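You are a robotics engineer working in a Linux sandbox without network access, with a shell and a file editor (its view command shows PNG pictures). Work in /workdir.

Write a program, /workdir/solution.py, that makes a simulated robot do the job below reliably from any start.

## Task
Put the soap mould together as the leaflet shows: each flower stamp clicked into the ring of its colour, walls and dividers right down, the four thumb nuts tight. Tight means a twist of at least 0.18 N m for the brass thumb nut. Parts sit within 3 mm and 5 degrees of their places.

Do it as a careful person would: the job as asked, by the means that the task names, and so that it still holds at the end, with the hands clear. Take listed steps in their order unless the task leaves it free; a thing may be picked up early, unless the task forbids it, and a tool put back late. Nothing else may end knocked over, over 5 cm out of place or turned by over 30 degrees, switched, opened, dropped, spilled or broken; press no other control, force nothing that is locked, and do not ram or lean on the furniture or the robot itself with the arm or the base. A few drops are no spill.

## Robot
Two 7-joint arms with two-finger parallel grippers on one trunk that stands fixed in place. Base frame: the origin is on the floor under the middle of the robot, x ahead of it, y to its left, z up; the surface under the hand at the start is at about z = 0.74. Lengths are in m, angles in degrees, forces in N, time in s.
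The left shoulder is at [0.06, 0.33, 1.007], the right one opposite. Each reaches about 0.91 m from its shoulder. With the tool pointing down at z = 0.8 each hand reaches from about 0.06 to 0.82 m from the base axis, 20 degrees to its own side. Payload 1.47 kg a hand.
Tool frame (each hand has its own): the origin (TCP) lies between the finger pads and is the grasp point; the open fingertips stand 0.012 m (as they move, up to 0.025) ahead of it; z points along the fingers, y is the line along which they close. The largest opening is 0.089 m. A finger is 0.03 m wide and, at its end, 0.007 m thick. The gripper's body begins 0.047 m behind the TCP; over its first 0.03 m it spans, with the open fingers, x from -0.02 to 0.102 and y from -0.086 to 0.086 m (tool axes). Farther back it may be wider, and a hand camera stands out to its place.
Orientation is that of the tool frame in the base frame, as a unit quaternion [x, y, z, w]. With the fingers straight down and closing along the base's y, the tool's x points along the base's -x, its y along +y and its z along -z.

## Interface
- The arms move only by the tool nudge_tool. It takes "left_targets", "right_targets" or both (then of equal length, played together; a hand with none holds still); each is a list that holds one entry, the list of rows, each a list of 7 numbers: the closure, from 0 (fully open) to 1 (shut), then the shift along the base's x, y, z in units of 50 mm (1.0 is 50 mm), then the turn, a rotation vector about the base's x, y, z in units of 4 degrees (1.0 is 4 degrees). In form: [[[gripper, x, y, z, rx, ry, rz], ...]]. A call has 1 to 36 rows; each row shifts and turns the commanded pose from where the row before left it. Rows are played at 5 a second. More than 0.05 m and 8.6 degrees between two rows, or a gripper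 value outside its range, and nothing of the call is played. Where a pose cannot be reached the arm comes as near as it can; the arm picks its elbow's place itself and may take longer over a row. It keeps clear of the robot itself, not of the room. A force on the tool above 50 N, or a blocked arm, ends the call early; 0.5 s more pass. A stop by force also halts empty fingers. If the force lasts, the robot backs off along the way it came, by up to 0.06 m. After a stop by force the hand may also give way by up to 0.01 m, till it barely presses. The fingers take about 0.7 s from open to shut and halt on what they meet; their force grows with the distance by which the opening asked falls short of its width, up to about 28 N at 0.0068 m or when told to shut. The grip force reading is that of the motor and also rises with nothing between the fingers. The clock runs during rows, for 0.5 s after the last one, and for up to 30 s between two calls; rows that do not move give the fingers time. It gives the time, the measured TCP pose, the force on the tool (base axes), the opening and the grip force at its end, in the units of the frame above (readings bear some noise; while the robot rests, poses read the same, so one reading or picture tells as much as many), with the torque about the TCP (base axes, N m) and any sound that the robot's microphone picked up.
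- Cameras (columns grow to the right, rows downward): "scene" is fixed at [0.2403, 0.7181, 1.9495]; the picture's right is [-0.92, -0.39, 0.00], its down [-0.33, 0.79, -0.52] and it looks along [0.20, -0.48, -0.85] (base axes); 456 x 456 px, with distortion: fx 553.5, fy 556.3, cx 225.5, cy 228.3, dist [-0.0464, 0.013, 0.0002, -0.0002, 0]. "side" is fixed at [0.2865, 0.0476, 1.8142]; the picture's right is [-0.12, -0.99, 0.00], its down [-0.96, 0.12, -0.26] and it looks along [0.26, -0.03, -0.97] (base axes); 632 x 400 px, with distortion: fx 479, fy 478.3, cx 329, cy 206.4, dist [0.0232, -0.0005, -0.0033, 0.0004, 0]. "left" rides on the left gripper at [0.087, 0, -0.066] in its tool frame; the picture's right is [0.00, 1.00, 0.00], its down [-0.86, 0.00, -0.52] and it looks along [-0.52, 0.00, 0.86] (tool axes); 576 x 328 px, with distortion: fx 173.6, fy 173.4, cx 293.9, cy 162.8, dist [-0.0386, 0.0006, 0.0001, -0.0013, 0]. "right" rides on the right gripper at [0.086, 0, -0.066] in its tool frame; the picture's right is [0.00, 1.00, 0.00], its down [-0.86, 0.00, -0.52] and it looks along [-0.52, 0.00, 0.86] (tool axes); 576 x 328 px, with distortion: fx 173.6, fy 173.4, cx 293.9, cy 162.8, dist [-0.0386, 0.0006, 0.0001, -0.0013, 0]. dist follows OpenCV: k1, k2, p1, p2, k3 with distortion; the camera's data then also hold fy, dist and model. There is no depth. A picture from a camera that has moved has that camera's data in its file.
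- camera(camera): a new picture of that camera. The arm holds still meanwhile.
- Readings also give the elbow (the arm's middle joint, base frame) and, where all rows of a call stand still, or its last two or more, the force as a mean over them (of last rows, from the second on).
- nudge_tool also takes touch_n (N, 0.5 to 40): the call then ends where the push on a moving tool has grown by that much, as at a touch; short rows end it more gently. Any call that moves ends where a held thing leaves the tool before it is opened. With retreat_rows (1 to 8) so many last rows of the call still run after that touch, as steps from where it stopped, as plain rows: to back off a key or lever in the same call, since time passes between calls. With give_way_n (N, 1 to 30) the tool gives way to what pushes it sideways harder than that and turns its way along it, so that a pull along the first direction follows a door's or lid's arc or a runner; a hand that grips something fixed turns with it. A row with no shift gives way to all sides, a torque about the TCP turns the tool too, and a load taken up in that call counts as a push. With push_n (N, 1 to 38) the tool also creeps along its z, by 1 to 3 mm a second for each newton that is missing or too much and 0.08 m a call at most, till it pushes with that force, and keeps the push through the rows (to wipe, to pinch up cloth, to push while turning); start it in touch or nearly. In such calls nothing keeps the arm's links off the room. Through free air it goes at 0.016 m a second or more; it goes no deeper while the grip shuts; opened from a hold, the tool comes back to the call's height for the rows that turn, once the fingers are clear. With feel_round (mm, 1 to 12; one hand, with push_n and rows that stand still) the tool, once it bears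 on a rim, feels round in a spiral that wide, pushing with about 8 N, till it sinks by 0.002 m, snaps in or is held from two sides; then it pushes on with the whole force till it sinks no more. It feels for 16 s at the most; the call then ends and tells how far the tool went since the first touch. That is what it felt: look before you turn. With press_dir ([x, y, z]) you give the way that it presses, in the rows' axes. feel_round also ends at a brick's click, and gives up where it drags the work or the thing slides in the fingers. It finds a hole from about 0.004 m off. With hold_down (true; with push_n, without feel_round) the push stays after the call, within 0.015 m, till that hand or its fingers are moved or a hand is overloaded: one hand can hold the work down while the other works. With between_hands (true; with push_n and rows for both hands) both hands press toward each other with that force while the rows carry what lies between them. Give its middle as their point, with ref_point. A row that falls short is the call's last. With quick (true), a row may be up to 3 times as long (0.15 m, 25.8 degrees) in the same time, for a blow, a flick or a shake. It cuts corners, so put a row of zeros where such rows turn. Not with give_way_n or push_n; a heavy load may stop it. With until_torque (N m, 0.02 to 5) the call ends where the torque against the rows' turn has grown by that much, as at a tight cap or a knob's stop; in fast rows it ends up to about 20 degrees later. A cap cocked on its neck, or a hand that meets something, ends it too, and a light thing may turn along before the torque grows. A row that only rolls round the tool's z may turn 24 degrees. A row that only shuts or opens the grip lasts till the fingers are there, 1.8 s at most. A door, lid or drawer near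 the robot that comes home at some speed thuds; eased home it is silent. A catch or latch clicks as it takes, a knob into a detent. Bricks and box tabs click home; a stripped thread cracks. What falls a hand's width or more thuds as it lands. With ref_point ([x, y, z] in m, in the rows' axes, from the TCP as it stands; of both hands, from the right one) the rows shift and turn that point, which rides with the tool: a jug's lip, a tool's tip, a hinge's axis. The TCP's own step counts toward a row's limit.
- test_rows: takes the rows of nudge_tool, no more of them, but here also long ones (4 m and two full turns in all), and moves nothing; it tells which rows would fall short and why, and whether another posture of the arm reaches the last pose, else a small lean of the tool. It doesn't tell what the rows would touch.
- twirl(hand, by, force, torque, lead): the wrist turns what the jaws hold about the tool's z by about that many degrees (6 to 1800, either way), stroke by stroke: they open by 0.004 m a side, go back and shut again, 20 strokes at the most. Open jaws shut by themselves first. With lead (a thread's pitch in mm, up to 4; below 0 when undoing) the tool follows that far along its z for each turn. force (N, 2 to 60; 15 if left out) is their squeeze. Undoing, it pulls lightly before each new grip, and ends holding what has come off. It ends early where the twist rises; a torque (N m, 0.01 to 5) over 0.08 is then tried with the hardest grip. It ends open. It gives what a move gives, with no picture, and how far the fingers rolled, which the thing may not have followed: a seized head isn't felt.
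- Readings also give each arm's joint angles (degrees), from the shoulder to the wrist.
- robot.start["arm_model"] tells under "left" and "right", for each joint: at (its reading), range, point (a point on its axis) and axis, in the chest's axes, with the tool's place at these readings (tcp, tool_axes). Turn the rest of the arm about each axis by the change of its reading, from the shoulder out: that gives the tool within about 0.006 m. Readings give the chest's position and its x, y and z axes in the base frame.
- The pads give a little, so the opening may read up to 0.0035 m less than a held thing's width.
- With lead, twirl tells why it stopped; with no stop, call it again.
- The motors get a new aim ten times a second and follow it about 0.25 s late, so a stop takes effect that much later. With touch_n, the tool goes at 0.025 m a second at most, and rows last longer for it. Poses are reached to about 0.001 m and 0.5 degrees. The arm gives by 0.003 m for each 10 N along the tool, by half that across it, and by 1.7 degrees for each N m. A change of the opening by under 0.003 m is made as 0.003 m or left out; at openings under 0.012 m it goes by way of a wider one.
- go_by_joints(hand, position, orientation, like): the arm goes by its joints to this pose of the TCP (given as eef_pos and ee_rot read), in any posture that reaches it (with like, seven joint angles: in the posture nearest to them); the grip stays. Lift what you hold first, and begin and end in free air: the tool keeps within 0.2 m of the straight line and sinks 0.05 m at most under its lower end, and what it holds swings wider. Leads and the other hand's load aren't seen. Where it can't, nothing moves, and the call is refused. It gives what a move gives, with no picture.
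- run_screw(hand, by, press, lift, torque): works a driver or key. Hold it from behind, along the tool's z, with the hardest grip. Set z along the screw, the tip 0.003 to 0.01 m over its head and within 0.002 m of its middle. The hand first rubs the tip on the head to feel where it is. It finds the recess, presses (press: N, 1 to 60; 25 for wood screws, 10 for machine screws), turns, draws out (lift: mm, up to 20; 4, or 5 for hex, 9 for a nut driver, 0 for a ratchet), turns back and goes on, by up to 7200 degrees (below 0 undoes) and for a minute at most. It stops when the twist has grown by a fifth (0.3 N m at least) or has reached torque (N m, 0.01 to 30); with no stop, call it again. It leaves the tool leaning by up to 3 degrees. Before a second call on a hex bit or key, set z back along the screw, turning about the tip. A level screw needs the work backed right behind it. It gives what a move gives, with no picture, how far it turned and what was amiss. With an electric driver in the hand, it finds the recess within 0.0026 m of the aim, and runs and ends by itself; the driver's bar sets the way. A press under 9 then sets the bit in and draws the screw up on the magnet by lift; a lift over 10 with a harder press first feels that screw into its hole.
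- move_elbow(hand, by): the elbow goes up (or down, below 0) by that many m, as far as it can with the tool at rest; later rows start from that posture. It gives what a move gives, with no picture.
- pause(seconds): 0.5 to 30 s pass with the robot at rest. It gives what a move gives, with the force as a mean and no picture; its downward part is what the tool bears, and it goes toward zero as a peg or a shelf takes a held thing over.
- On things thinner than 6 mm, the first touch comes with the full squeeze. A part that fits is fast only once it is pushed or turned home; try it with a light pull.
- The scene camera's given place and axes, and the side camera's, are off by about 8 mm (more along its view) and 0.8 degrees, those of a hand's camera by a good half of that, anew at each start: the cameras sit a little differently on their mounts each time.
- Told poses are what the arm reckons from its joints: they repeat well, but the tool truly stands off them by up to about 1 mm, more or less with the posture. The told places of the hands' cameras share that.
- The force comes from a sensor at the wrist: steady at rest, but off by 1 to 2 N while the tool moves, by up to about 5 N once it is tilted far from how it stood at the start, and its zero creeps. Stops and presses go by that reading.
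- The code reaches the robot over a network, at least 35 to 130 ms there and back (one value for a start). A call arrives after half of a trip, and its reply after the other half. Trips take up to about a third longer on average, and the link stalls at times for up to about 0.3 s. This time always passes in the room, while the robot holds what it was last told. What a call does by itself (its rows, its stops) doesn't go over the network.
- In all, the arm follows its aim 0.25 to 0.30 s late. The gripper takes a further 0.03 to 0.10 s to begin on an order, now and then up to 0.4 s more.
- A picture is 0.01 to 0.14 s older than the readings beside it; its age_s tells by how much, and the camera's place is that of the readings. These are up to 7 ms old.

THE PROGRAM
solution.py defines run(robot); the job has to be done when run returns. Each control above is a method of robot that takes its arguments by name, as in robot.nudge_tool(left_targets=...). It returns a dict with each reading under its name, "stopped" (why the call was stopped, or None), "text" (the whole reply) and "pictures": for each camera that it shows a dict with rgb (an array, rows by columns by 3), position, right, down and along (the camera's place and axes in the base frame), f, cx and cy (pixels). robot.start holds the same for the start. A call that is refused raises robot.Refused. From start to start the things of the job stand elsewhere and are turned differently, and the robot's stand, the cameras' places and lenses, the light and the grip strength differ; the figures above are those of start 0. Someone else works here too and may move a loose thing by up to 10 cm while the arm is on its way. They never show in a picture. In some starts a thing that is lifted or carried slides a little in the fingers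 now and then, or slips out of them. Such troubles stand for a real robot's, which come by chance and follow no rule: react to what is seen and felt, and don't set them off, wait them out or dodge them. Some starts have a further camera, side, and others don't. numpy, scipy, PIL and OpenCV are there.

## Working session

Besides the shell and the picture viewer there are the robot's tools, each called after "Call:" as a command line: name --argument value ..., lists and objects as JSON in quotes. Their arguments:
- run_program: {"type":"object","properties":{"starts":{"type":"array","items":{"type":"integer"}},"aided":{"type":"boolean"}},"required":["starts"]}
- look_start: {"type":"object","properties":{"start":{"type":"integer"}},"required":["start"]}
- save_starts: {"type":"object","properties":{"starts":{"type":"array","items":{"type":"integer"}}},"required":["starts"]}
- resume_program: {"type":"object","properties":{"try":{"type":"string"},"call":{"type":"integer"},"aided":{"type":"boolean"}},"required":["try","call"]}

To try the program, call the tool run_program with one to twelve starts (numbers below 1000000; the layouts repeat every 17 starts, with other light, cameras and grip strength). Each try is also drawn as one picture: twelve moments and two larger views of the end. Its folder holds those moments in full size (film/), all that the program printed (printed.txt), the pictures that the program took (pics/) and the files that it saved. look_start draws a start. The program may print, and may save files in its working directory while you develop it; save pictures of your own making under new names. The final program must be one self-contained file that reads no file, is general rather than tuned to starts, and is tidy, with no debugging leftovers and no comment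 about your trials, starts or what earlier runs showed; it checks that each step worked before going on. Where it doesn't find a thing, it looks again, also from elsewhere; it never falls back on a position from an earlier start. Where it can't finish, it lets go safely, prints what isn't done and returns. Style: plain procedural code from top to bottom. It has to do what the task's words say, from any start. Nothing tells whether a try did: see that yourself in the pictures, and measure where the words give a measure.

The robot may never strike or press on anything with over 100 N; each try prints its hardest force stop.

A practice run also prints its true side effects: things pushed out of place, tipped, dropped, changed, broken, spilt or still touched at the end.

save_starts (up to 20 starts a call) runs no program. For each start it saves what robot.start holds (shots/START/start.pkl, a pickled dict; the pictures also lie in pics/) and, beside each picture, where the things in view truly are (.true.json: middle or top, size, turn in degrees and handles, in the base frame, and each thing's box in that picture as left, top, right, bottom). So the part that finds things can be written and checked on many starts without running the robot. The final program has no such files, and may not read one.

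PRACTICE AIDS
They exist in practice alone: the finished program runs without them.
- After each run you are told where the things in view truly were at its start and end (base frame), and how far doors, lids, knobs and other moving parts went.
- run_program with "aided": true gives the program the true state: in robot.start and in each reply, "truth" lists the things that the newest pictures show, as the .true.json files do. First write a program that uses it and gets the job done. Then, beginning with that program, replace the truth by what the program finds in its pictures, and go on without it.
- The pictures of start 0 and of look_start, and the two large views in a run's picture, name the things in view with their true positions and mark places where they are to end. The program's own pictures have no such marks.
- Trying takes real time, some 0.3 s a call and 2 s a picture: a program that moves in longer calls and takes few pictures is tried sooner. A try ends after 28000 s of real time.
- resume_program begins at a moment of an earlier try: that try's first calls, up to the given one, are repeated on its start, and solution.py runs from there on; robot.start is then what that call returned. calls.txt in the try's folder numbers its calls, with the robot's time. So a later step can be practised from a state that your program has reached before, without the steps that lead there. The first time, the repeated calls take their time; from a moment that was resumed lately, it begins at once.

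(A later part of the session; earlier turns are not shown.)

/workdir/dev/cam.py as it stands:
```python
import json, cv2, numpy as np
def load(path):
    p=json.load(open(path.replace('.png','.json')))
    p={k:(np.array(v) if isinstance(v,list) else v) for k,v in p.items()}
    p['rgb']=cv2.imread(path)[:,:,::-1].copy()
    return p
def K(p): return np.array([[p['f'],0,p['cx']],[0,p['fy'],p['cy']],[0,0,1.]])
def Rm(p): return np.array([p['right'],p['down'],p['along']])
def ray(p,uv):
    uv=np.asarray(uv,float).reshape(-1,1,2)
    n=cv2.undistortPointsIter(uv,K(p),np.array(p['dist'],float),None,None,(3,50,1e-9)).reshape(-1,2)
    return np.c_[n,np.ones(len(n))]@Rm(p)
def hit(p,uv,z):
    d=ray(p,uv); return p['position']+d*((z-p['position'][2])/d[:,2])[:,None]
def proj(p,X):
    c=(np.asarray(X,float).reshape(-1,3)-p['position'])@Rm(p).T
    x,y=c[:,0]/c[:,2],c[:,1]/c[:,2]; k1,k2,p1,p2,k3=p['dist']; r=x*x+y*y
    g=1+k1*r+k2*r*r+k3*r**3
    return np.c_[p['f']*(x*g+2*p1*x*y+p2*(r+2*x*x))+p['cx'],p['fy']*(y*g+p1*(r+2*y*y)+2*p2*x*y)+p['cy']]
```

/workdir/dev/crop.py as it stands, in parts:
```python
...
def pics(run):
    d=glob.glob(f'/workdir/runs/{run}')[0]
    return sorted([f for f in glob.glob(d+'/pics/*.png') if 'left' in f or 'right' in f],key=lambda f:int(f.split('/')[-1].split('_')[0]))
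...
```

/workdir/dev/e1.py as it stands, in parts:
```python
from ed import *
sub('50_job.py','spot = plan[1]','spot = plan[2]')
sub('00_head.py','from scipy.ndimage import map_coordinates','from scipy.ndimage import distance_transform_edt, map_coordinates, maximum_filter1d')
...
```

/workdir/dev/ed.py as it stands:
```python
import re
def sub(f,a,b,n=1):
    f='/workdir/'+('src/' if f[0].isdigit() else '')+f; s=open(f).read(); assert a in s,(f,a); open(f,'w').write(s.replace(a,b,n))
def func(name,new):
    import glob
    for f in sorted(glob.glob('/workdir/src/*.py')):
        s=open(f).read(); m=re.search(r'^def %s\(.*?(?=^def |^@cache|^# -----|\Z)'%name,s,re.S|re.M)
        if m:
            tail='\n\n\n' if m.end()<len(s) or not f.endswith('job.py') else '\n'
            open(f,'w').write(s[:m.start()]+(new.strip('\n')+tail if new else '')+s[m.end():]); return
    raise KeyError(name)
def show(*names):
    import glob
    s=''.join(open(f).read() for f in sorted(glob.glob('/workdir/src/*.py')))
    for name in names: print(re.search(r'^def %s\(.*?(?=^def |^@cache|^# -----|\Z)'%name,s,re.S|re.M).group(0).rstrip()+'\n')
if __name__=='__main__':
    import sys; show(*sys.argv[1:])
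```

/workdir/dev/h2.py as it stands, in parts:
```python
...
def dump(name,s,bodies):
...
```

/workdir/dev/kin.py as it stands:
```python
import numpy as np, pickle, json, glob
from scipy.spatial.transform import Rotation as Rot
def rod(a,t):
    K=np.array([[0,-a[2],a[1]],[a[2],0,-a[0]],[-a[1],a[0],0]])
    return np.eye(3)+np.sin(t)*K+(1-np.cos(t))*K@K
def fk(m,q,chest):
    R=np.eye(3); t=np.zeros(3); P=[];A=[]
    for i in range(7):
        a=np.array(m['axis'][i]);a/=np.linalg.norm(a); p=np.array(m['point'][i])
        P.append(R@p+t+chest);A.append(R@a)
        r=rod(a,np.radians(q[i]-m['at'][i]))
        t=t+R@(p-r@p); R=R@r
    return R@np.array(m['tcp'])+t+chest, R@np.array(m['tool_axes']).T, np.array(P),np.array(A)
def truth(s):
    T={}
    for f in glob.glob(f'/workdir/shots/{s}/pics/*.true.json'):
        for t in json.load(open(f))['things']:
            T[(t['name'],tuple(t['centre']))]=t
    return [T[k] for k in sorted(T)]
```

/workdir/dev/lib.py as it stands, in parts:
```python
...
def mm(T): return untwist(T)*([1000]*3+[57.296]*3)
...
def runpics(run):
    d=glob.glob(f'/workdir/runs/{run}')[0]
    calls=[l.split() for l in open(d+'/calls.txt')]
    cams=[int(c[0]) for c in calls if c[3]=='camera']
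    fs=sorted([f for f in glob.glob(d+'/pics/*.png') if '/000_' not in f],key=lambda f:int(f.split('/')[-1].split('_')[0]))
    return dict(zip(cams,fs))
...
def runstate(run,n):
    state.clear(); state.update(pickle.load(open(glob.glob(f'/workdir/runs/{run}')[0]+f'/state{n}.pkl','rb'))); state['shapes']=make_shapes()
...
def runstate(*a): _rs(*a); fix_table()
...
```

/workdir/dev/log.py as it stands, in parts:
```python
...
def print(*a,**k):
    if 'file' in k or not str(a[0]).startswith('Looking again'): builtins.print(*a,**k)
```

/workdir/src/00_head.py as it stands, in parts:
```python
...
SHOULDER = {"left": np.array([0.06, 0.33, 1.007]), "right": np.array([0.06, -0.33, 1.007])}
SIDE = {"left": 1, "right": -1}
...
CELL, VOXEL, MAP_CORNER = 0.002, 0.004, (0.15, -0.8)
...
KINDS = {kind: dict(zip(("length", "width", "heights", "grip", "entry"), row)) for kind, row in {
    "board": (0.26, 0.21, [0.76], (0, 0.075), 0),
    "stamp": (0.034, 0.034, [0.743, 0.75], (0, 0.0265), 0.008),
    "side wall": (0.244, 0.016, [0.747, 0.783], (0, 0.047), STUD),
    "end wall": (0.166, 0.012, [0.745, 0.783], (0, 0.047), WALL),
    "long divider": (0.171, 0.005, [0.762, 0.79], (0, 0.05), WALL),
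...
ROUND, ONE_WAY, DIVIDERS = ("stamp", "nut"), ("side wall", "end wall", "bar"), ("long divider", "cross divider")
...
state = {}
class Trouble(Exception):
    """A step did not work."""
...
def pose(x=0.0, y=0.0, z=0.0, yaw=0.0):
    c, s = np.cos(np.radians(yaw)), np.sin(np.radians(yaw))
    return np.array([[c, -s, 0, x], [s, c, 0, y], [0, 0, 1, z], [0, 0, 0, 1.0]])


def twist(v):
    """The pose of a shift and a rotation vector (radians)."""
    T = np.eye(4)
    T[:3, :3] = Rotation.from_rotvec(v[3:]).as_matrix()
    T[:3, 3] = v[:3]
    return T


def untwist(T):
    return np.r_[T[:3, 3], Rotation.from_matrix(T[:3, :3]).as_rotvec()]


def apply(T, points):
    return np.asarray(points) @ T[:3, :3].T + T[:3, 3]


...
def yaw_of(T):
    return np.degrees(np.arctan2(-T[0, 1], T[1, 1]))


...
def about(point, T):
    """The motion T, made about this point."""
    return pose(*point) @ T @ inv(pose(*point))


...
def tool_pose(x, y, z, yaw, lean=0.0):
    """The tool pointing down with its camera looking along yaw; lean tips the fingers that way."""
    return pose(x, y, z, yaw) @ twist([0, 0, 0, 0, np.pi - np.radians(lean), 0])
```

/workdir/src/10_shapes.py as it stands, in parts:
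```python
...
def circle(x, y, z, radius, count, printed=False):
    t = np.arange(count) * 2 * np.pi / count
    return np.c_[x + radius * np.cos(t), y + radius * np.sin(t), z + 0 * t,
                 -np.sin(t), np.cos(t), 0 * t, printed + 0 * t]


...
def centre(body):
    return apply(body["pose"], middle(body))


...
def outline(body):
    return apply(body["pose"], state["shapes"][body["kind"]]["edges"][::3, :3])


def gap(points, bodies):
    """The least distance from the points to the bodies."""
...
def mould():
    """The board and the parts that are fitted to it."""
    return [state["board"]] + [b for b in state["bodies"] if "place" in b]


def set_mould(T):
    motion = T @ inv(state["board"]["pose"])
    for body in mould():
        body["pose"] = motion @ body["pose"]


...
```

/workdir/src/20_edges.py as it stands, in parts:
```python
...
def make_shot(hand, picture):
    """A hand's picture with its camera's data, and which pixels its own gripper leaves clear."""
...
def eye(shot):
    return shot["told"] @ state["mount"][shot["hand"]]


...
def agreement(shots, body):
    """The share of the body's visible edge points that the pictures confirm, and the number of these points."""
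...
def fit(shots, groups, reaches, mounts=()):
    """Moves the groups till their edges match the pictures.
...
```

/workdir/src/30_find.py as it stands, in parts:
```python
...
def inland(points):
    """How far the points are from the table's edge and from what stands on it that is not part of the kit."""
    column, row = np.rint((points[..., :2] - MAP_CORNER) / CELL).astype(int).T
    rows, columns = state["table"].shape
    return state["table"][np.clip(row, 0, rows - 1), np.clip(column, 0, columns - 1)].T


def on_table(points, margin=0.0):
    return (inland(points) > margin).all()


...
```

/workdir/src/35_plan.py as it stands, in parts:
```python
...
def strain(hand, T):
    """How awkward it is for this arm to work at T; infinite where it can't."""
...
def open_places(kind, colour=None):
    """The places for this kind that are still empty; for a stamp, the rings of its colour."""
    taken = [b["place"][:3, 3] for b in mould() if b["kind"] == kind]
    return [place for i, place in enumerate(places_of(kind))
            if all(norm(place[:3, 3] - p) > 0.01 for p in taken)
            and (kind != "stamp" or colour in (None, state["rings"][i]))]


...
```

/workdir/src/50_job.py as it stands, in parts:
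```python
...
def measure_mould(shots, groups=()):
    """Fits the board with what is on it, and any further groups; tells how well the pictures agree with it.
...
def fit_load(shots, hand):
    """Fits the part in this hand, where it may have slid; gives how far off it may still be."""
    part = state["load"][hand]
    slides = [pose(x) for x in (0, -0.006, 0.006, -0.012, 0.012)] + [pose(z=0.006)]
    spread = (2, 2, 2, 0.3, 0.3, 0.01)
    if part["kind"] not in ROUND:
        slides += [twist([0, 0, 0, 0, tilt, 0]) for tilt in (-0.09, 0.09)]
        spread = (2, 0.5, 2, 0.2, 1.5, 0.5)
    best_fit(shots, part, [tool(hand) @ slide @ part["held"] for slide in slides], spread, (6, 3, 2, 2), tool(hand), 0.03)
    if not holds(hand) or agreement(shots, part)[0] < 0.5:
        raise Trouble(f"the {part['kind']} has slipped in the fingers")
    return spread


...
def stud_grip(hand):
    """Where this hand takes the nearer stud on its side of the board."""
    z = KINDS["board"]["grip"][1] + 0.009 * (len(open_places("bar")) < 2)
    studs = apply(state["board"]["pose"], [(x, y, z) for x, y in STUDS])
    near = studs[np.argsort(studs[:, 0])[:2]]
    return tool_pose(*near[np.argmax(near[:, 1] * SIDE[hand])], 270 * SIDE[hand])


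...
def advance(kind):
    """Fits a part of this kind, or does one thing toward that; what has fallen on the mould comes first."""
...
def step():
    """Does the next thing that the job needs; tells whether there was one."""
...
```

```bash
cd /workdir/dev; cat > t_nutload.py <<'E'
from lib import *
import re,os
def told_of(p):
    T=np.eye(4); T[:3,:3]=Rotation.from_matrix(np.array([p[k] for k in('right','down','along')]).T).as_matrix(); T[:3,3]=p['position']; return T
cases=[]
for d in sorted(glob.glob('/workdir/runs/02[89]*')):
    run=d.split('/')[-1]; C={}
    for f in glob.glob(d+'/[lrt][or][aou]*.pkl'):
        for h,p,o,T in pickle.load(open(f,'rb'))['pics']: C.setdefault(h,[]).append(untwist(inv(T)@told_of(p)))
    C={h:twist(np.mean(v,0)) for h,v in C.items()}
    print(run,{h:mm(v).round(1).tolist() for h,v in C.items()})
E
OMP_NUM_THREADS=1 python3 t_nutload.py
```

```text
028_start170 {'left': [85.3, -0.5, -66.2, -24.4, -24.5, 87.7]}
028_start171 {'right': [85.9, -1.2, -65.9, -24.4, -24.4, 87.6], 'left': [85.2, -0.5, -66.3, -24.4, -24.4, 87.6]}
028_start172 {'right': [85.9, -1.0, -65.9, -24.4, -24.4, 87.6], 'left': [85.3, -0.5, -66.3, -24.4, -24.4, 87.5]}
028_start173 {'right': [86.0, -1.1, -65.8, -24.4, -24.4, 87.6], 'left': [85.1, -0.2, -66.2, -24.4, -24.3, 87.6]}
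028_start174 {'left': [85.3, -0.5, -66.2, -24.4, -24.4, 87.6], 'right': [85.8, -1.2, -65.7, -24.4, -24.5, 87.6]}
028_start175 {'right': [86.0, -1.1, -65.9, -24.4, -24.4, 87.6], 'left': [85.3, -0.5, -66.2, -24.4, -24.4, 87.6]}
028_start176 {'left': [85.2, -0.4, -66.3, -24.4, -24.4, 87.5]}
028_start177 {'left': [85.3, -0.5, -66.2, -24.4, -24.4, 87.6], 'right': [85.9, -1.1, -65.9, -24.4, -24.4, 87.6]}
028_start178 {'right': [85.4, -1.0, -65.0, -24.4, -24.5, 87.6], 'left': [85.3, -0.4, -66.3, -24.4, -24.4, 87.6]}
028_start179 {'left': [85.2, -0.6, -66.3, -24.4, -24.4, 87.6], 'right': [85.9, -1.1, -66.0, -24.4, -24.4, 87.6]}
028_start180 {'left': [85.3, -0.5, -66.2, -24.4, -24.4, 87.6], 'right': [86.0, -1.2, -65.9, -24.4, -24.5, 87.6]}
028_start181 {'right': [85.9, -1.1, -65.8, -24.4, -24.4, 87.6], 'left': [85.3, -0.5, -66.4, -24.4, -24.4, 87.6]}
029_start182 {'right': [85.9, -1.2, -65.9, -24.4, -24.4, 87.5], 'left': [85.2, -0.7, -66.2, -24.4, -24.3, 87.5]}
029_start183 {'left': [85.2, -0.5, -66.2, -24.4, -24.4, 87.5]}
029_start184 {'right': [85.9, -1.2, -65.8, -24.4, -24.4, 87.5], 'left': [85.2, -0.6, -66.2, -24.4, -24.4, 87.5]}
029_start185 {'right': [86.0, -1.1, -65.6, -24.4, -24.4, 87.5], 'left': [85.2, -0.5, -66.2, -24.4, -24.4, 87.6]}
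029_start186 {'left': [85.2, -0.6, -66.3, -24.4, -24.4, 87.6]}
029_start187 {}
029_start190 {'right': [85.8, -1.1, -65.9, -24.4, -24.4, 87.6]}
029_start192 {'right': [85.8, -1.1, -65.9, -24.4, -24.4, 87.6], 'left': [85.3, -0.5, -66.2, -24.4, -24.4, 87.6]}
029_start193 {'left': [85.3, -0.4, -66.2, -24.4, -24.4, 87.6]}
029_start194 {'right': [86.0, -1.1, -65.8, -24.4, -24.4, 87.6], 'left': [85.3, -0.5, -66.2, -24.4, -24.4, 87.5]}
029_start196 {'left': [85.3, -0.5, -66.2, -24.4, -24.4, 87.6]}
029_start197 {'left': [85.3, -0.5, -66.2, -24.4, -24.4, 87.6], 'right': [85.9, -1.1, -65.9, -24.4, -24.4, 87.6]}
```

```bash
cd /workdir/dev; cat > t_nutload.py <<'E'
from lib import *
import re,os
def told_of(p):
    T=np.eye(4); T[:3,:3]=Rotation.from_matrix(np.array([p[k] for k in('right','down','along')]).T).as_matrix(); T[:3,3]=p['position']; return T
C={}
for f in glob.glob('/workdir/runs/029_start197/[lrt][or][aou]*.pkl'):
    for h,p,o,T in pickle.load(open(f,'rb'))['pics']: C.setdefault(h,[]).append(untwist(inv(T)@told_of(p)))
C={h:twist(np.median(v,0)) for h,v in C.items()}
KIND=sys.argv[1]; R=[]
for d in sorted(glob.glob('/workdir/runs/02[89]*')):
    run=d.split('/')[-1]; pics=runpics(run); k=None
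    for l in open(d+'/log.txt'):
        m=re.match(r'#(\d+) t\d+ == (FIT|SHIFT) (\w+)',l)
        if m: k=m.group(3)==KIND and m.group(2)=='FIT' and int(m.group(1))
        m=re.match(r'#(\d+) t\d+ +load \[([^\]]*)\]',l)
        if m and k:
            runstate(run,k); f=pics[int(m.group(1))]; h='left' if 'left' in f.split('/')[-1] else 'right'; p=load(f); T=told_of(p)@inv(C[h])
            state['reading']={h+'_opening':.0235 if KIND=='nut' else .032,h+'_eef_pos':T[:3,3],h+'_ee_rot':Rotation.from_matrix(T[:3,:3]).as_quat()}
            s=[make_shot(h,p)]; state['busy']=h; measure_mould(s)
            held=inv(tool_pose(0,0,KINDS[KIND]['grip'][1],0)); part=dict(kind=KIND,pose=T@held); state['bodies']=mould()+[part]; row=[]
            for sx in (2,.7,.4,.25):
                part['pose']=T@held
                for _ in range(2): fit(s,[([part],T,(sx,2,2,.3,.3,.01))],(6,3,2,2))
                row+=list(mm(inv(T)@part['pose']@inv(held))[[0,2]])+[agreement(s,part)[0]]
            R.append(row)
            if abs(row[0])>1.2: print(run,m.group(1),m.group(2)[:16],np.round(row,1))
R=np.array(R); print(R.mean(0)); print(R.std(0))
E
OMP_NUM_THREADS=1 python3 t_nutload.py nut; OMP_NUM_THREADS=1 python3 t_nutload.py stamp
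```

```text
028_start171 737  1.   0.1 -1.7   [ 1.4 -1.7  1.   1.  -1.2  1.   0.5 -0.8  1.   0.2 -0.6  1. ]
028_start171 835  1.1  0.5 -1.1   [ 1.2 -1.1  1.   0.8 -0.7  1.   0.4 -0.3  1.   0.2 -0.1  1. ]
028_start172 712  0.5  0.1 -1.4   [ 1.8 -2.4  0.8  0.7 -1.4  0.8  0.3 -1.1  0.8  0.2 -0.9  0.8]
028_start172 791  0.9  0.3 -1.3   [ 1.8 -1.9  0.8  0.8 -1.   0.8  0.4 -0.6  0.8  0.2 -0.4  0.8]
028_start174 880  1.5 -0.2 -2.1   [ 2.2 -2.2  0.8  1.5 -1.5  0.8  0.8 -0.9  0.8  0.4 -0.4  0.9]
028_start175 843  1.   0.1 -1.1   [ 1.4 -1.2  1.   1.  -0.9  1.   0.6 -0.5  1.   0.3 -0.2  1. ]
028_start175 869  1.   0.3 -1.2   [ 1.5 -1.5  0.9  0.8 -0.9  0.9  0.4 -0.6  0.9  0.2 -0.4  0.9]
028_start176 753  1.   0.3 -0.3   [ 1.7 -0.7  0.9  1.1 -0.1  0.9  0.6  0.4  0.9  0.3  0.7  0.9]
028_start178 850 -1.3 -0.2 -0.2 - [-1.3 -0.6  0.9 -0.7 -1.2  1.  -0.3 -1.5  1.  -0.1 -1.6  1. ]
028_start179 842  1.2  0.3 -0.4   [ 2.  -0.7  0.9  1.1  0.   0.9  0.6  0.5  0.9  0.3  0.8  0.9]
028_start179 883  0.9  0.6 -2.6   [ 1.4 -2.7  0.9  0.6 -2.   0.9  0.2 -1.7  0.9  0.1 -1.6  0.9]
028_start181 743  1.5  0.2 -0.5 - [ 1.6 -1.1  0.8  1.1 -0.5  0.8  0.6  0.1  0.8  0.3  0.4  0.8]
028_start181 769  0.7 -0.1 -1.7   [ 1.3 -2.1  0.9  1.  -1.8  0.9  0.6 -1.3  0.9  0.3 -1.   0.9]
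029_start183 654  0.9  0.  -0.9 - [ 1.5 -1.6  0.8  1.1 -1.2  0.8  0.6 -0.7  0.8  0.3 -0.4  0.8]
029_start183 679  1.5 -0.1 -0.4 - [ 1.7 -0.5  0.9  1.2 -0.   0.9  0.7  0.5  0.9  0.3  0.8  0.9]
029_start184 760  1.4  0.3 -1.1   [ 2.2 -1.3  0.8  0.9 -0.3  0.8  0.4  0.2  0.8  0.1  0.4  0.8]
029_start184 762  2.4  0.2 -1.8   [ 2.  -1.1  0.8  1.  -0.3  0.8  0.4  0.2  0.9  0.1  0.3  0.9]
029_start185 748  0.8  0.3 -1.1 - [ 1.3 -1.3  0.9  0.9 -1.   0.9  0.5 -0.6  0.9  0.2 -0.4  0.9]
029_start186 794  1.2  0.3 -0.4   [ 2.3 -1.7  0.8  1.2 -0.7  0.9  0.6 -0.1  0.9  0.3  0.2  0.9]
029_start187 761  0.7  0.1 -0.9 - [ 1.7 -1.7  0.8  1.1 -1.   0.8  0.5 -0.5  0.8  0.2 -0.2  0.8]
029_start192 976  1.3  0.4 -0.9   [ 1.2 -1.   1.   0.9 -0.6  1.   0.5 -0.3  1.   0.3 -0.1  1. ]
029_start193 743  1.   0.3 -0.3 - [ 1.4 -0.6  0.8  1.1 -0.3  0.8  0.6  0.2  0.8  0.3  0.5  0.8]
029_start193 769  1.9  0.6 -2.1 - [ 2.8 -2.5  0.8  1.3 -1.1  0.8  0.6 -0.4  0.8  0.3 -0.   0.8]
029_start194 863  1.2  0.6 -1.    [ 2.3 -1.5  0.8  1.2 -0.5  0.8  0.6  0.1  0.8  0.2  0.4  0.8]
029_start194 940  0.8  0.2 -0.9   [ 1.2 -1.1  1.   0.8 -0.8  0.9  0.5 -0.4  0.9  0.2 -0.2  0.9]
029_start196 766  1.   0.1 -0.4 - [ 1.8 -1.1  0.9  1.2 -0.5  0.8  0.6  0.1  0.8  0.3  0.4  0.8]
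029_start196 792  1.5  0.2 -1.6 - [ 1.8 -2.3  0.8  1.  -1.6  0.8  0.5 -1.1  0.8  0.2 -0.8  0.8]
029_start197 802  1.6  0.2 -1.6   [ 2.1 -1.9  1.   1.5 -1.3  1.   0.8 -0.6  0.9  0.4 -0.2  0.9]
029_start197 807  2.2 -0.  -2.    [ 2.2 -1.9  1.   1.4 -1.2  0.9  0.7 -0.6  0.9  0.3 -0.2  0.9]
029_start197 868  1.4 -0.  -0.7   [ 1.4 -0.7  1.   1.1 -0.4  1.   0.7  0.   1.   0.4  0.4  1. ]
029_start197 969  1.   0.2 -1.6   [ 1.2 -2.   1.   0.9 -1.7  1.   0.5 -1.3  1.   0.2 -1.1  1. ]
[ 0.85 -1.07  0.9   0.52 -0.77  0.9   0.28 -0.53  0.9   0.13 -0.39  0.9 ]
[0.76 0.66 0.08 0.45 0.55 0.08 0.24 0.57 0.08 0.11 0.62 0.08]
028_start171 211  1.6 -0.  -1.6 - [ 1.7 -1.6  0.9  1.5 -1.4  0.8  1.1 -1.   0.8  0.6 -0.5  0.8]
028_start172 174  1.3  0.1 -0.8   [ 1.6 -1.   0.9  1.5 -0.9  0.9  1.2 -0.5  0.9  0.7  0.1  0.9]
028_start175 241  1.3  0.1 -1.    [ 1.4 -0.8  0.9  1.4 -0.7  0.9  1.2 -0.5  0.9  0.6 -0.   0.9]
028_start178 285  0.9  0.  -0.5   [ 1.6 -1.6  0.8  1.4 -1.4  0.8  1.  -1.   0.8  0.5 -0.5  0.8]
029_start182 110  1.3  0.3 -1.5 - [ 1.3 -1.5  0.9  1.2 -1.4  0.9  1.  -1.2  0.9  0.5 -0.7  0.9]
029_start186 219  1.   0.3 -0.  - [ 1.4 -0.1  1.   1.3 -0.1  1.   1.2  0.1  1.   0.7  0.6  1. ]
029_start193 334  1.8  0.4 -1.9 - [ 1.7 -2.   0.8  1.5 -1.8  0.8  0.7 -1.3  0.7  0.3 -0.9  0.6]
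[ 0.29 -0.63  0.86  0.27 -0.61  0.86  0.21 -0.55  0.86  0.14 -0.47  0.86]
[0.57 0.67 0.08 0.54 0.65 0.08 0.43 0.63 0.09 0.28 0.65 0.09]
```

```bash
cd /workdir/dev; python3 - <<'E'
from ed import *
sub('50_job.py',"    spread = (2, 2, 2, 0.3, 0.3, 0.01)\n","    spread = (0.5, 2, 2, 0.3, 0.3, 0.01)\n")
E
cat all.sh; cat t_sim.py; cat t_all.py; cat t_lay.py; cat kin.py | head -30
```

```text
export OMP_NUM_THREADS=1; python3 t_all.py 0 > o1.txt 2>&1 & python3 t_all.py 1 > o2.txt 2>&1; wait; cat o1.txt o2.txt | sort
from lib import *
import os
log=[]
def fit_part(part,hand,grip,opening,place):
    state['busy']=hand
    T=part['pose']@grip; G=state['board']['pose']@place@grip
    tag=part['kind'][0]+part['kind'].split()[-1][0]+hand[0].upper()
    tilt=np.degrees(np.arccos(-T[2,2]))
    if tilt>.5: tag+='/%.0f'%tilt
    if opening-KINDS[part['kind']]['thick']<.02: tag+='n'
    sp=min(abs(wrap(yaw_of(X)-bearing(hand,X))) for X in (T,G))
    if sp<25: tag+='(sp%.0f)'%sp
    log.append(tag); part['place']=place; part['pose']=state['board']['pose']@place
def shift_part(part,hand,grip,opening,spot):
    state['busy']=hand; T=part['pose']@grip
    log.append('[%s %s %.2f,%.2f>%.2f,%.2f tilt%.0f]'%(part['kind'],hand[0],*part['pose'][:2,3],*spot[:2,3],np.degrees(np.arccos(-T[2,2])))); part['pose']=spot
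def shift_board(goal):
    board=state['board']; ways=[h for h in SIDE if strain(h,stud_grip(h))<np.inf]
    log.append('[BOARD>%.2f,%.2f %s %.0f,%.0f]'%(*goal[:2,3],len(ways),*((goal-board['pose'])[:2,3]*100))); set_mould(goal)
import lib; lib.fit_part,lib.shift_part,lib.shift_board=fit_part,shift_part,shift_board
for s in [int(a) for a in sys.argv[1:]] or range(17):
    if not os.path.exists(f'/tmp/world{s}.pkl'): continue
    state.update(pickle.load(open(f'/tmp/world{s}.pkl','rb'))); state['rings']='orange orange purple purple green green'.split(); log.clear(); t0=time.time()
    try:
        bring_board()
        for kind in STEPS:
            for _ in range(8):
                if open_places(kind): advance(kind)
    except Trouble as e: log.append('TROUBLE %s'%e)
    print(s,' '.join(log),'t%.0f'%(time.time()-t0),flush=True)
from lib import *
def P(T): return '(%.0f %.0f y%.0f)'%(*(T[:2,3]*1000),yaw_of(T))
G=advance.__globals__; out=[]
def fp(p,w,pl): p['place']=pl; p['pose']=state['board']['pose']@pl; state['busy']=w['hand']
def sp(p,w,s): out.append(p['kind'].split()[0]); p['pose']=s
def sb(g): out.append('BOARD'+P(g)); set_mould(g)
G.update(fit_part=fp,shift_part=sp,shift_board=sb)
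import re
rs=sorted(glob.glob('/workdir/runs/028_*'))+sorted(glob.glob('/workdir/runs/027_start1[45][8901]'))[2:]
for r in rs[int(sys.argv[1])::2]:
    n=min(int(re.findall(r'(\d+)\.pkl',f)[0]) for f in glob.glob(r+'/state*')); runstate(r.split('/')[-1],n); out.clear(); t=time.time(); b=P(state['board']['pose'])
    try:
        for i in range(60):
            if not step(): break
    except Trouble as e: out.append(str(e))
    print(r[-3:],b,'edge %.0f'%(1000*inland(apply(state['board']['pose'],list(product((-0.095, 0.095), (-0.07, 0.07), [0])))).min()-35),*out,'t%.0f'%(time.time()-t),flush=True)
from lib import *
ims=[]
for s in range(17):
    T=tposes(truth(s)); reset()
    im=np.full((330,520,3),255,np.uint8)
    px=lambda p: np.c_[260-p[:,1]*400, 330-(p[:,0]-.15)*400].astype(np.int32)
    for h in SIDE: cv2.circle(im,tuple(px(SHOULDER[h][None])[0]),int(.66*400),(200,200,200),1)
    for k,n,P in T:
        b=dict(kind=k,pose=P); p=px(outline(b))
        col={'board':(40,80,140),'side wall':(120,120,120),'end wall':(200,100,0),'bar':(100,170,220),'long divider':(0,120,160),'cross divider':(0,200,220),'stamp':(0,140,255) if 'orange' in n else (200,0,160) if 'purple' in n else (0,160,0)}[k]
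        cv2.fillConvexPoly(im,cv2.convexHull(p),col)
    cv2.putText(im,str(s),(5,25),0,.8,(0,0,0),2); cv2.rectangle(im,(0,0),(519,329),(0,0,0),1); ims.append(im)
    print(s,[('%.3f %.3f %.0f'%(P[0,3],P[1,3],yaw_of(P))) for k,n,P in T if k=='board'],len(T))
ims.append(ims[0]*0)
cv2.imwrite('v.png',np.vstack([np.hstack(ims[i:i+3]) for i in range(0,18,3)]))
import numpy as np, pickle, json, glob
from scipy.spatial.transform import Rotation as Rot
def rod(a,t):
    K=np.array([[0,-a[2],a[1]],[a[2],0,-a[0]],[-a[1],a[0],0]])
    return np.eye(3)+np.sin(t)*K+(1-np.cos(t))*K@K
def fk(m,q,chest):
    R=np.eye(3); t=np.zeros(3); P=[];A=[]
    for i in range(7):
        a=np.array(m['axis'][i]);a/=np.linalg.norm(a); p=np.array(m['point'][i])
        P.append(R@p+t+chest);A.append(R@a)
        r=rod(a,np.radians(q[i]-m['at'][i]))
        t=t+R@(p-r@p); R=R@r
    return R@np.array(m['tcp'])+t+chest, R@np.array(m['tool_axes']).T, np.array(P),np.array(A)
def truth(s):
    T={}
    for f in glob.glob(f'/workdir/shots/{s}/pics/*.true.json'):
        for t in json.load(open(f))['things']:
            T[(t['name'],tuple(t['centre']))]=t
    return [T[k] for k in sorted(T)]
```

```bash
cd /workdir/dev; cat > t_lay2.py <<'E'
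from lib import *
import re
W={}
for r in sorted(glob.glob('/workdir/runs/02[6-9]_*')):
    fs=glob.glob(r+'/state*')
    if not fs: continue
    n=min(int(re.findall(r'(\d+)\.pkl',f)[0]) for f in fs)
    if n>60: continue
    runstate(r.split('/')[-1],n)
    if not state['lost']: W[int(r.split('start')[-1])%17]=(r.split('/')[-1],n)
pickle.dump(W,open('/tmp/worlds.pkl','wb')); print(W)
ims=[]
def picture(tag):
    im=np.full((330,600,3),255,np.uint8)
    px=lambda p: np.c_[300-p[:,1]*400, 330-(p[:,0]-.15)*400].astype(np.int32)
    v,u=np.mgrid[:330,:600]; P=np.dstack([(330-v)/400+.15,(300-u)/400]); im[inland(P)>0]=(225,240,225)
    for h in SIDE: cv2.circle(im,tuple(px(SHOULDER[h][None])[0]),int(.70*400),(200,200,200),1)
    for b in sorted(state['bodies'],key=lambda b:b['kind']!='rack'):
        k=b['kind']; n=b.get('colour','')
        col={'rack':(90,90,90),'nut':(0,0,255),'board':(40,80,140),'side wall':(120,120,120),'end wall':(200,100,0),'bar':(100,170,220),'long divider':(0,120,160),'cross divider':(0,200,220),'stamp':(0,140,255) if 'orange' in n else (200,0,160) if 'purple' in n else (0,160,0)}[k]
        cv2.fillConvexPoly(im,cv2.convexHull(px(outline(b))),col)
    cv2.putText(im,str(tag),(5,25),0,.8,(0,0,0),2); cv2.rectangle(im,(0,0),(599,329),(0,0,0),1); return im
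for s in sorted(W):
    runstate(*W[s]); ims.append(picture(s))
ims+=[ims[0]*0]*(18-len(ims))
cv2.imwrite('v.png',np.vstack([np.hstack(ims[i:i+3]) for i in range(0,18,3)]))
E
OMP_NUM_THREADS=1 python3 t_lay2.py
```

```text
{0: ('029_start187', 45), 1: ('028_start171', 44), 4: ('028_start174', 44), 5: ('029_start192', 44), 6: ('029_start193', 44), 7: ('029_start194', 44), 8: ('028_start178', 44), 9: ('029_start196', 44), 12: ('029_start182', 45), 13: ('029_start183', 46), 14: ('029_start184', 44), 15: ('029_start185', 44), 2: ('028_start172', 44), 3: ('029_start190', 44), 10: ('029_start197', 45), 11: ('028_start181', 44), 16: ('029_start186', 45)}
```

View /workdir/dev/v.png

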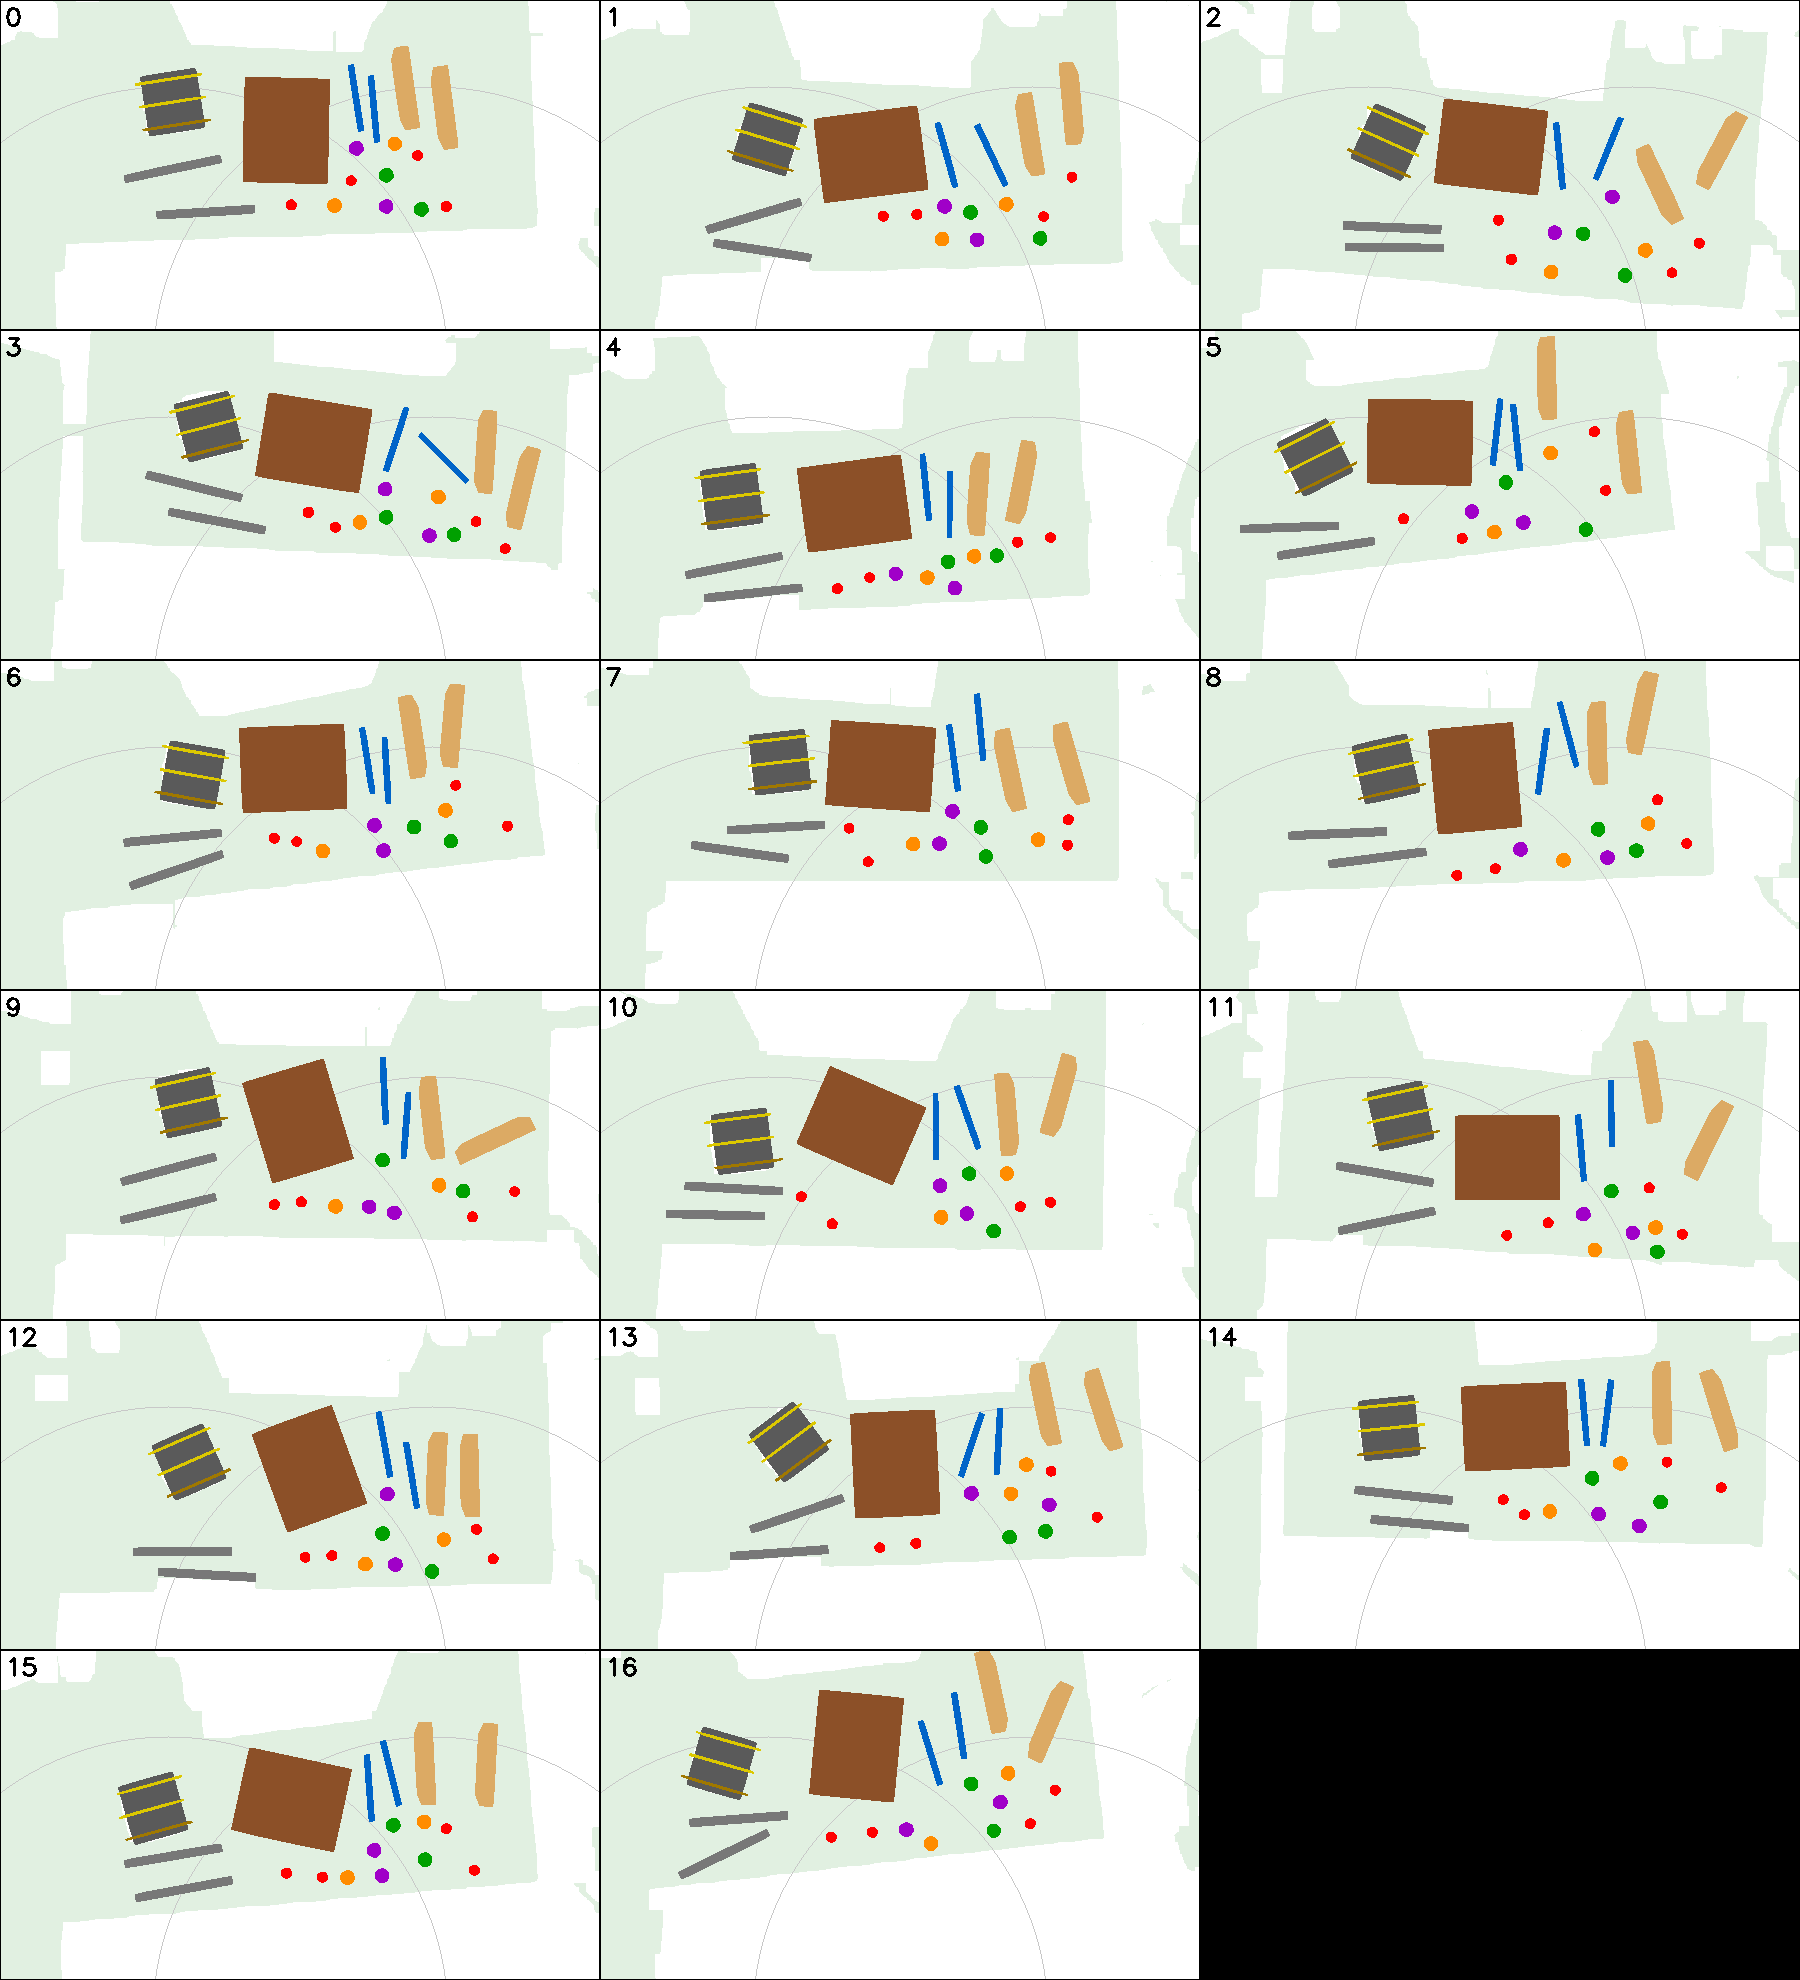

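```bash
cd /workdir/dev; cat > synth.py <<'E'
from lib import *
W=pickle.load(open('/tmp/worlds.pkl','rb'))
def picture(tag):
    im=np.full((330,600,3),255,np.uint8)
    px=lambda p: np.c_[300-p[:,1]*400, 330-(p[:,0]-.15)*400].astype(np.int32)
    v,u=np.mgrid[:330,:600]; P=np.dstack([(330-v)/400+.15,(300-u)/400]); im[inland(P)>0]=(225,240,225)
    for h in SIDE: cv2.circle(im,tuple(px(SHOULDER[h][None])[0]),int(.70*400),(200,200,200),1)
    for b in sorted(state['bodies'],key=lambda b:b['kind'] not in('rack','board')):
        k=b['kind']; n=b.get('colour','')
        col={'rack':(90,90,90),'nut':(0,0,255),'board':(40,80,140),'side wall':(120,120,120),'end wall':(200,100,0),'bar':(100,170,220),'long divider':(0,120,160),'cross divider':(0,200,220),'stamp':(0,140,255) if 'orange' in n else (200,0,160) if 'purple' in n else (0,160,0)}[k]
        cv2.fillConvexPoly(im,cv2.convexHull(px(outline(b))),col)
    cv2.putText(im,str(tag),(5,25),0,.55,(0,0,0),2); cv2.rectangle(im,(0,0),(599,329),(0,0,0),1); return im
def frame():
    ys=np.arange(-.4,.25,.02); xs=np.arange(.55,.16,-.002)
    e=[xs[np.argmax(inland(np.c_[xs,y+0*xs])==0)] for y in ys]; a,b=np.polyfit(ys,e,1)
    F=pose(b,0,0,-np.degrees(np.arctan(a))); t=np.arange(-.3,-.8,-.002)
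    r=t[np.argmax(inland(apply(F,np.c_[.15+0*t,t,0*t]))==0)]
    return F@pose(0,r+.6)
def make(seed):
    g=np.random.default_rng(seed); runstate(*W[seed%17]); F=frame()
    M=pose(g.uniform(.28,.45),g.uniform(-.05,.06),0,g.uniform(-8,8))@inv(F)
    r,c=np.indices(state['table'].shape); P=np.dstack([c*CELL+MAP_CORNER[0],r*CELL+MAP_CORNER[1],0*r])
    state['table']=inland(apply(inv(M),P))
    for b in state['bodies']: b['pose']=M@b['pose']
    groups=[[b] for b in state['bodies'] if b['kind'] not in DIVIDERS+('rack',)]+[[b for b in state['bodies'] if b['kind'] in DIVIDERS+('rack',)]]
    for grp in groups:
        for k in range(40):
            T=pose(*g.uniform(-.02,.02,2)*(1+k/10))@about(centre(grp[-1]),pose(yaw=g.uniform(-15,15)+(90*g.integers(2) if grp[0]['kind']=='board' else 0)))
            new=[dict(b,pose=T@b['pose']) for b in grp]; rest=[b for b in state['bodies'] if all(b is not q for q in grp)]
            pts=np.vstack([outline(b) for b in new])
            if gap(pts,rest)>.012 and on_table(pts[pts[:,0]<.7]) and min(norm((centre(new[-1])-s)[:2]) for s in SHOULDER.values())<.8:
                for b,n in zip(grp,new): b['pose']=n['pose']
                break
    state['rings']=list(g.permutation(state['rings']))
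def P(T): return '(%.0f %.0f y%.0f)'%(*(T[:2,3]*1000),yaw_of(T))
G=advance.__globals__; out=[]
def fp(p,w,pl): p['place']=pl; p['pose']=state['board']['pose']@pl; state['busy']=w['hand']; state['tried']=[]
def sp(p,w,s): out.append(p['kind'].split()[0]); state['tried'].append(p['pose']@w.get('first',w)['grip']); p['pose']=s
def sb(g):
    n=sum(strain(h,stud_grip(h))<np.inf for h in SIDE)
    if not n or len(open_places('nut'))<4: raise Trouble('board out of reach')
    d=(g-state['board']['pose'])[:2,3]; d*=1 if n==2 else min(1,.04/norm(d)); g=pose(*d)@state['board']['pose']
    out.append('BOARD%d'%n+P(g)); set_mould(g)
G.update(fit_part=fp,shift_part=sp,shift_board=sb)
def play_all():
    out.clear()
    try:
        for i in range(60):
            if not step(): return True
        out.append('FAIL no progress')
    except Trouble as e: out.append('FAIL '+str(e))
if __name__=='__main__':
    for seed in eval(sys.argv[1]):
        make(seed); t=time.time(); b=P(state['board']['pose']); im=picture(seed)
        if not play_all(): cv2.imwrite('/tmp/fail%d.png'%seed,np.hstack([im,picture(out[-1])]))
        print(seed,b,*out,'t%.0f'%(time.time()-t),flush=True)
E
export OMP_NUM_THREADS=1; python3 -c "
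from synth import *
for s in range(17):
    runstate(*W[s]); print(s,P(frame()),P(inv(frame())@state['board']['pose']))
"; timeout 550 python3 synth.py "range(0,120,2)" > o1.txt 2>&1 & timeout 550 python3 synth.py "range(1,120,2)" > o2.txt 2>&1; wait; cat o1.txt o2.txt | sort -n
```

```text
0 (385 8 y2) (264 18 y-3)
1 (302 40 y1) (288 27 y96)
2 (266 -6 y-10) (332 86 y93)
3 (420 -54 y-3) (272 32 y83)
4 (281 122 y3) (260 -21 y95)
5 (402 159 y7) (295 6 y82)
6 (417 -14 y7) (289 -4 y85)
7 (423 54 y0) (287 -6 y86)
8 (416 64 y2) (263 -11 y3)
9 (356 -18 y-1) (291 28 y18)
10 (333 94 y-1) (302 8 y67)
11 (318 -40 y-4) (236 36 y94)
12 (311 -28 y-1) (293 9 y21)
13 (369 -12 y1) (247 20 y2)
14 (426 -60 y-2) (281 31 y95)
15 (344 2 y5) (257 -3 y73)
16 (438 85 y7) (297 -11 y168)
0 (633 -24 y92) side BOARD2(583 6 y92) t10
1 (674 45 y88) nut nut BOARD2(554 45 y88) t13
2 (631 102 y-165) stamp nut BOARD2(531 32 y-165) t13
3 (566 15 y176) t4
4 (684 24 y-171) stamp nut nut BOARD2(564 -16 y-171) bar t15
5 (703 28 y169) stamp nut nut BOARD2(573 -2 y169) bar t16
6 (653 -19 y162) stamp nut nut BOARD2(573 11 y162) t17
7 (687 77 y89) side stamp nut nut BOARD2(527 77 y89) end t24
8 (592 17 y-0) stamp BOARD2(562 7 y-0) t7
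9 (729 27 y122) stamp stamp stamp nut nut BOARD2(579 -43 y122) end t22
10 (729 9 y62) nut nut BOARD2(569 9 y62) bar bar t15
11 (518 34 y-162) t3
12 (602 32 y98) BOARD2(592 22 y98) stamp t6
13 (687 81 y7) nut nut BOARD2(547 51 y7) bar bar t12
14 (715 42 y99) side stamp nut BOARD2(595 42 y99) bar t16
15 (636 28 y150) nut nut BOARD2(556 28 y150) t11
16 (664 -42 y147) stamp nut nut BOARD2(544 -52 y147) t15
17 (682 -21 y84) stamp nut BOARD2(582 9 y84) bar nut t21
18 (640 37 y171) nut BOARD2(540 57 y171) t8
19 (670 109 y-174) nut nut BOARD2(500 79 y-174) t12
20 (602 1 y65) BOARD2(562 1 y65) nut t9
21 (657 16 y113) stamp nut nut BOARD2(587 -14 y113) t16
22 (642 -58 y90) stamp nut BOARD2(552 -48 y90) t12
23 (670 -7 y90) stamp nut nut BOARD2(580 3 y90) end t19
24 (623 -3 y179) stamp nut BOARD2(573 -13 y179) t14
25 (563 -102 y-10) BOARD2(543 -92 y-10) t4
26 (664 -19 y102) nut BOARD2(584 -19 y102) t9
27 (693 -22 y160) nut nut BOARD2(573 28 y160) t15
28 (639 83 y93) nut nut BOARD2(569 43 y93) end bar t13
29 (572 1 y7) BOARD2(562 -9 y7) t5
30 (571 0 y6) BOARD2(551 -10 y6) t4
31 (712 9 y84) stamp nut nut BOARD2(582 9 y84) bar t18
32 (557 9 y175) t4
33 (642 39 y-100) stamp nut BOARD2(552 29 y-100) bar t14
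34 (551 44 y2) BOARD2(541 34 y2) t5
35 (635 46 y-152) stamp nut nut BOARD2(545 6 y-152) t18
36 (627 123 y-170) nut BOARD2(527 43 y-170) bar t11
37 (681 15 y165) nut nut BOARD2(561 35 y165) t14
38 (628 -11 y174) nut BOARD2(568 -1 y174) t9
39 (652 -11 y175) stamp nut BOARD2(582 -21 y175) t14
40 (684 62 y99) stamp nut nut BOARD2(594 22 y99) bar t19
41 (740 12 y165) side stamp nut nut BOARD2(570 22 y165) t23
42 (692 -6 y8) stamp nut nut BOARD2(572 4 y8) end bar t18
43 (696 -53 y92) nut nut BOARD2(576 -13 y92) t13
44 (622 -35 y77) BOARD2(562 -15 y77) t6
45 (623 62 y-164) stamp nut nut BOARD2(553 -8 y-164) bar t17
46 (732 -34 y95) stamp nut nut BOARD2(562 -44 y95) t17
47 (638 45 y103) nut BOARD2(588 25 y103) t9
48 (635 53 y-164) stamp nut nut BOARD2(535 23 y-164) t19
49 (603 11 y56) BOARD2(563 21 y56) nut t8
50 (730 25 y-97) stamp nut nut BOARD2(560 35 y-97) bar t18
51 (694 -5 y-15) side nut BOARD2(574 5 y-15) t13
52 (651 30 y110) stamp nut nut BOARD2(581 10 y110) t18
53 (635 84 y-175) nut BOARD2(515 64 y-175) t10
54 (595 -9 y75) BOARD2(565 -9 y75) t5
55 (668 4 y-172) stamp stamp nut nut BOARD2(568 -26 y-172) t21
56 (704 -1 y82) stamp nut nut BOARD2(574 -1 y82) bar t18
57 (678 21 y81) stamp nut nut BOARD2(568 21 y81) bar t19
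58 (606 23 y95) t5
59 (650 -15 y-16) side stamp nut BOARD2(570 5 y-16) t16
60 (647 -41 y12) nut BOARD2(567 -31 y12) nut t15
61 (654 55 y175) BOARD2(564 15 y175) t5
62 (633 102 y-180) nut BOARD2(513 82 y-180) bar t9
63 (668 31 y6) stamp nut nut BOARD2(558 1 y6) t17
64 (684 0 y1) nut nut BOARD2(574 -40 y1) t13
65 (559 45 y95) t4
66 (697 -8 y166) stamp nut nut BOARD2(577 2 y166) t15
67 (640 -42 y-104) stamp nut BOARD2(550 -32 y-104) t12
68 (630 93 y6) side stamp nut BOARD2(520 63 y6) t17
69 (672 63 y-158) stamp nut nut BOARD2(542 13 y-158) bar t17
70 (699 109 y89) end stamp nut BOARD2(579 9 y89) t19
71 (597 48 y164) nut BOARD2(567 28 y164) t9
72 (664 -81 y85) side stamp nut nut BOARD2(534 -61 y85) t20
73 (678 -41 y64) stamp nut BOARD2(548 19 y64) t12
74 (728 20 y89) stamp nut nut BOARD2(588 20 y89) t15
75 (610 -9 y-174) nut BOARD2(570 -19 y-174) t11
76 (689 43 y0) stamp nut nut BOARD2(559 43 y0) end bar t16
77 (699 11 y10) stamp stamp nut nut BOARD2(569 -29 y10) t19
78 (667 55 y70) nut BOARD2(527 45 y70) t11
79 (661 5 y104) nut nut BOARD2(591 5 y104) end bar bar t14
80 (700 -74 y5) nut nut BOARD2(570 -44 y5) t13
82 (752 49 y-167) stamp nut nut BOARD2(572 9 y-167) t16
```

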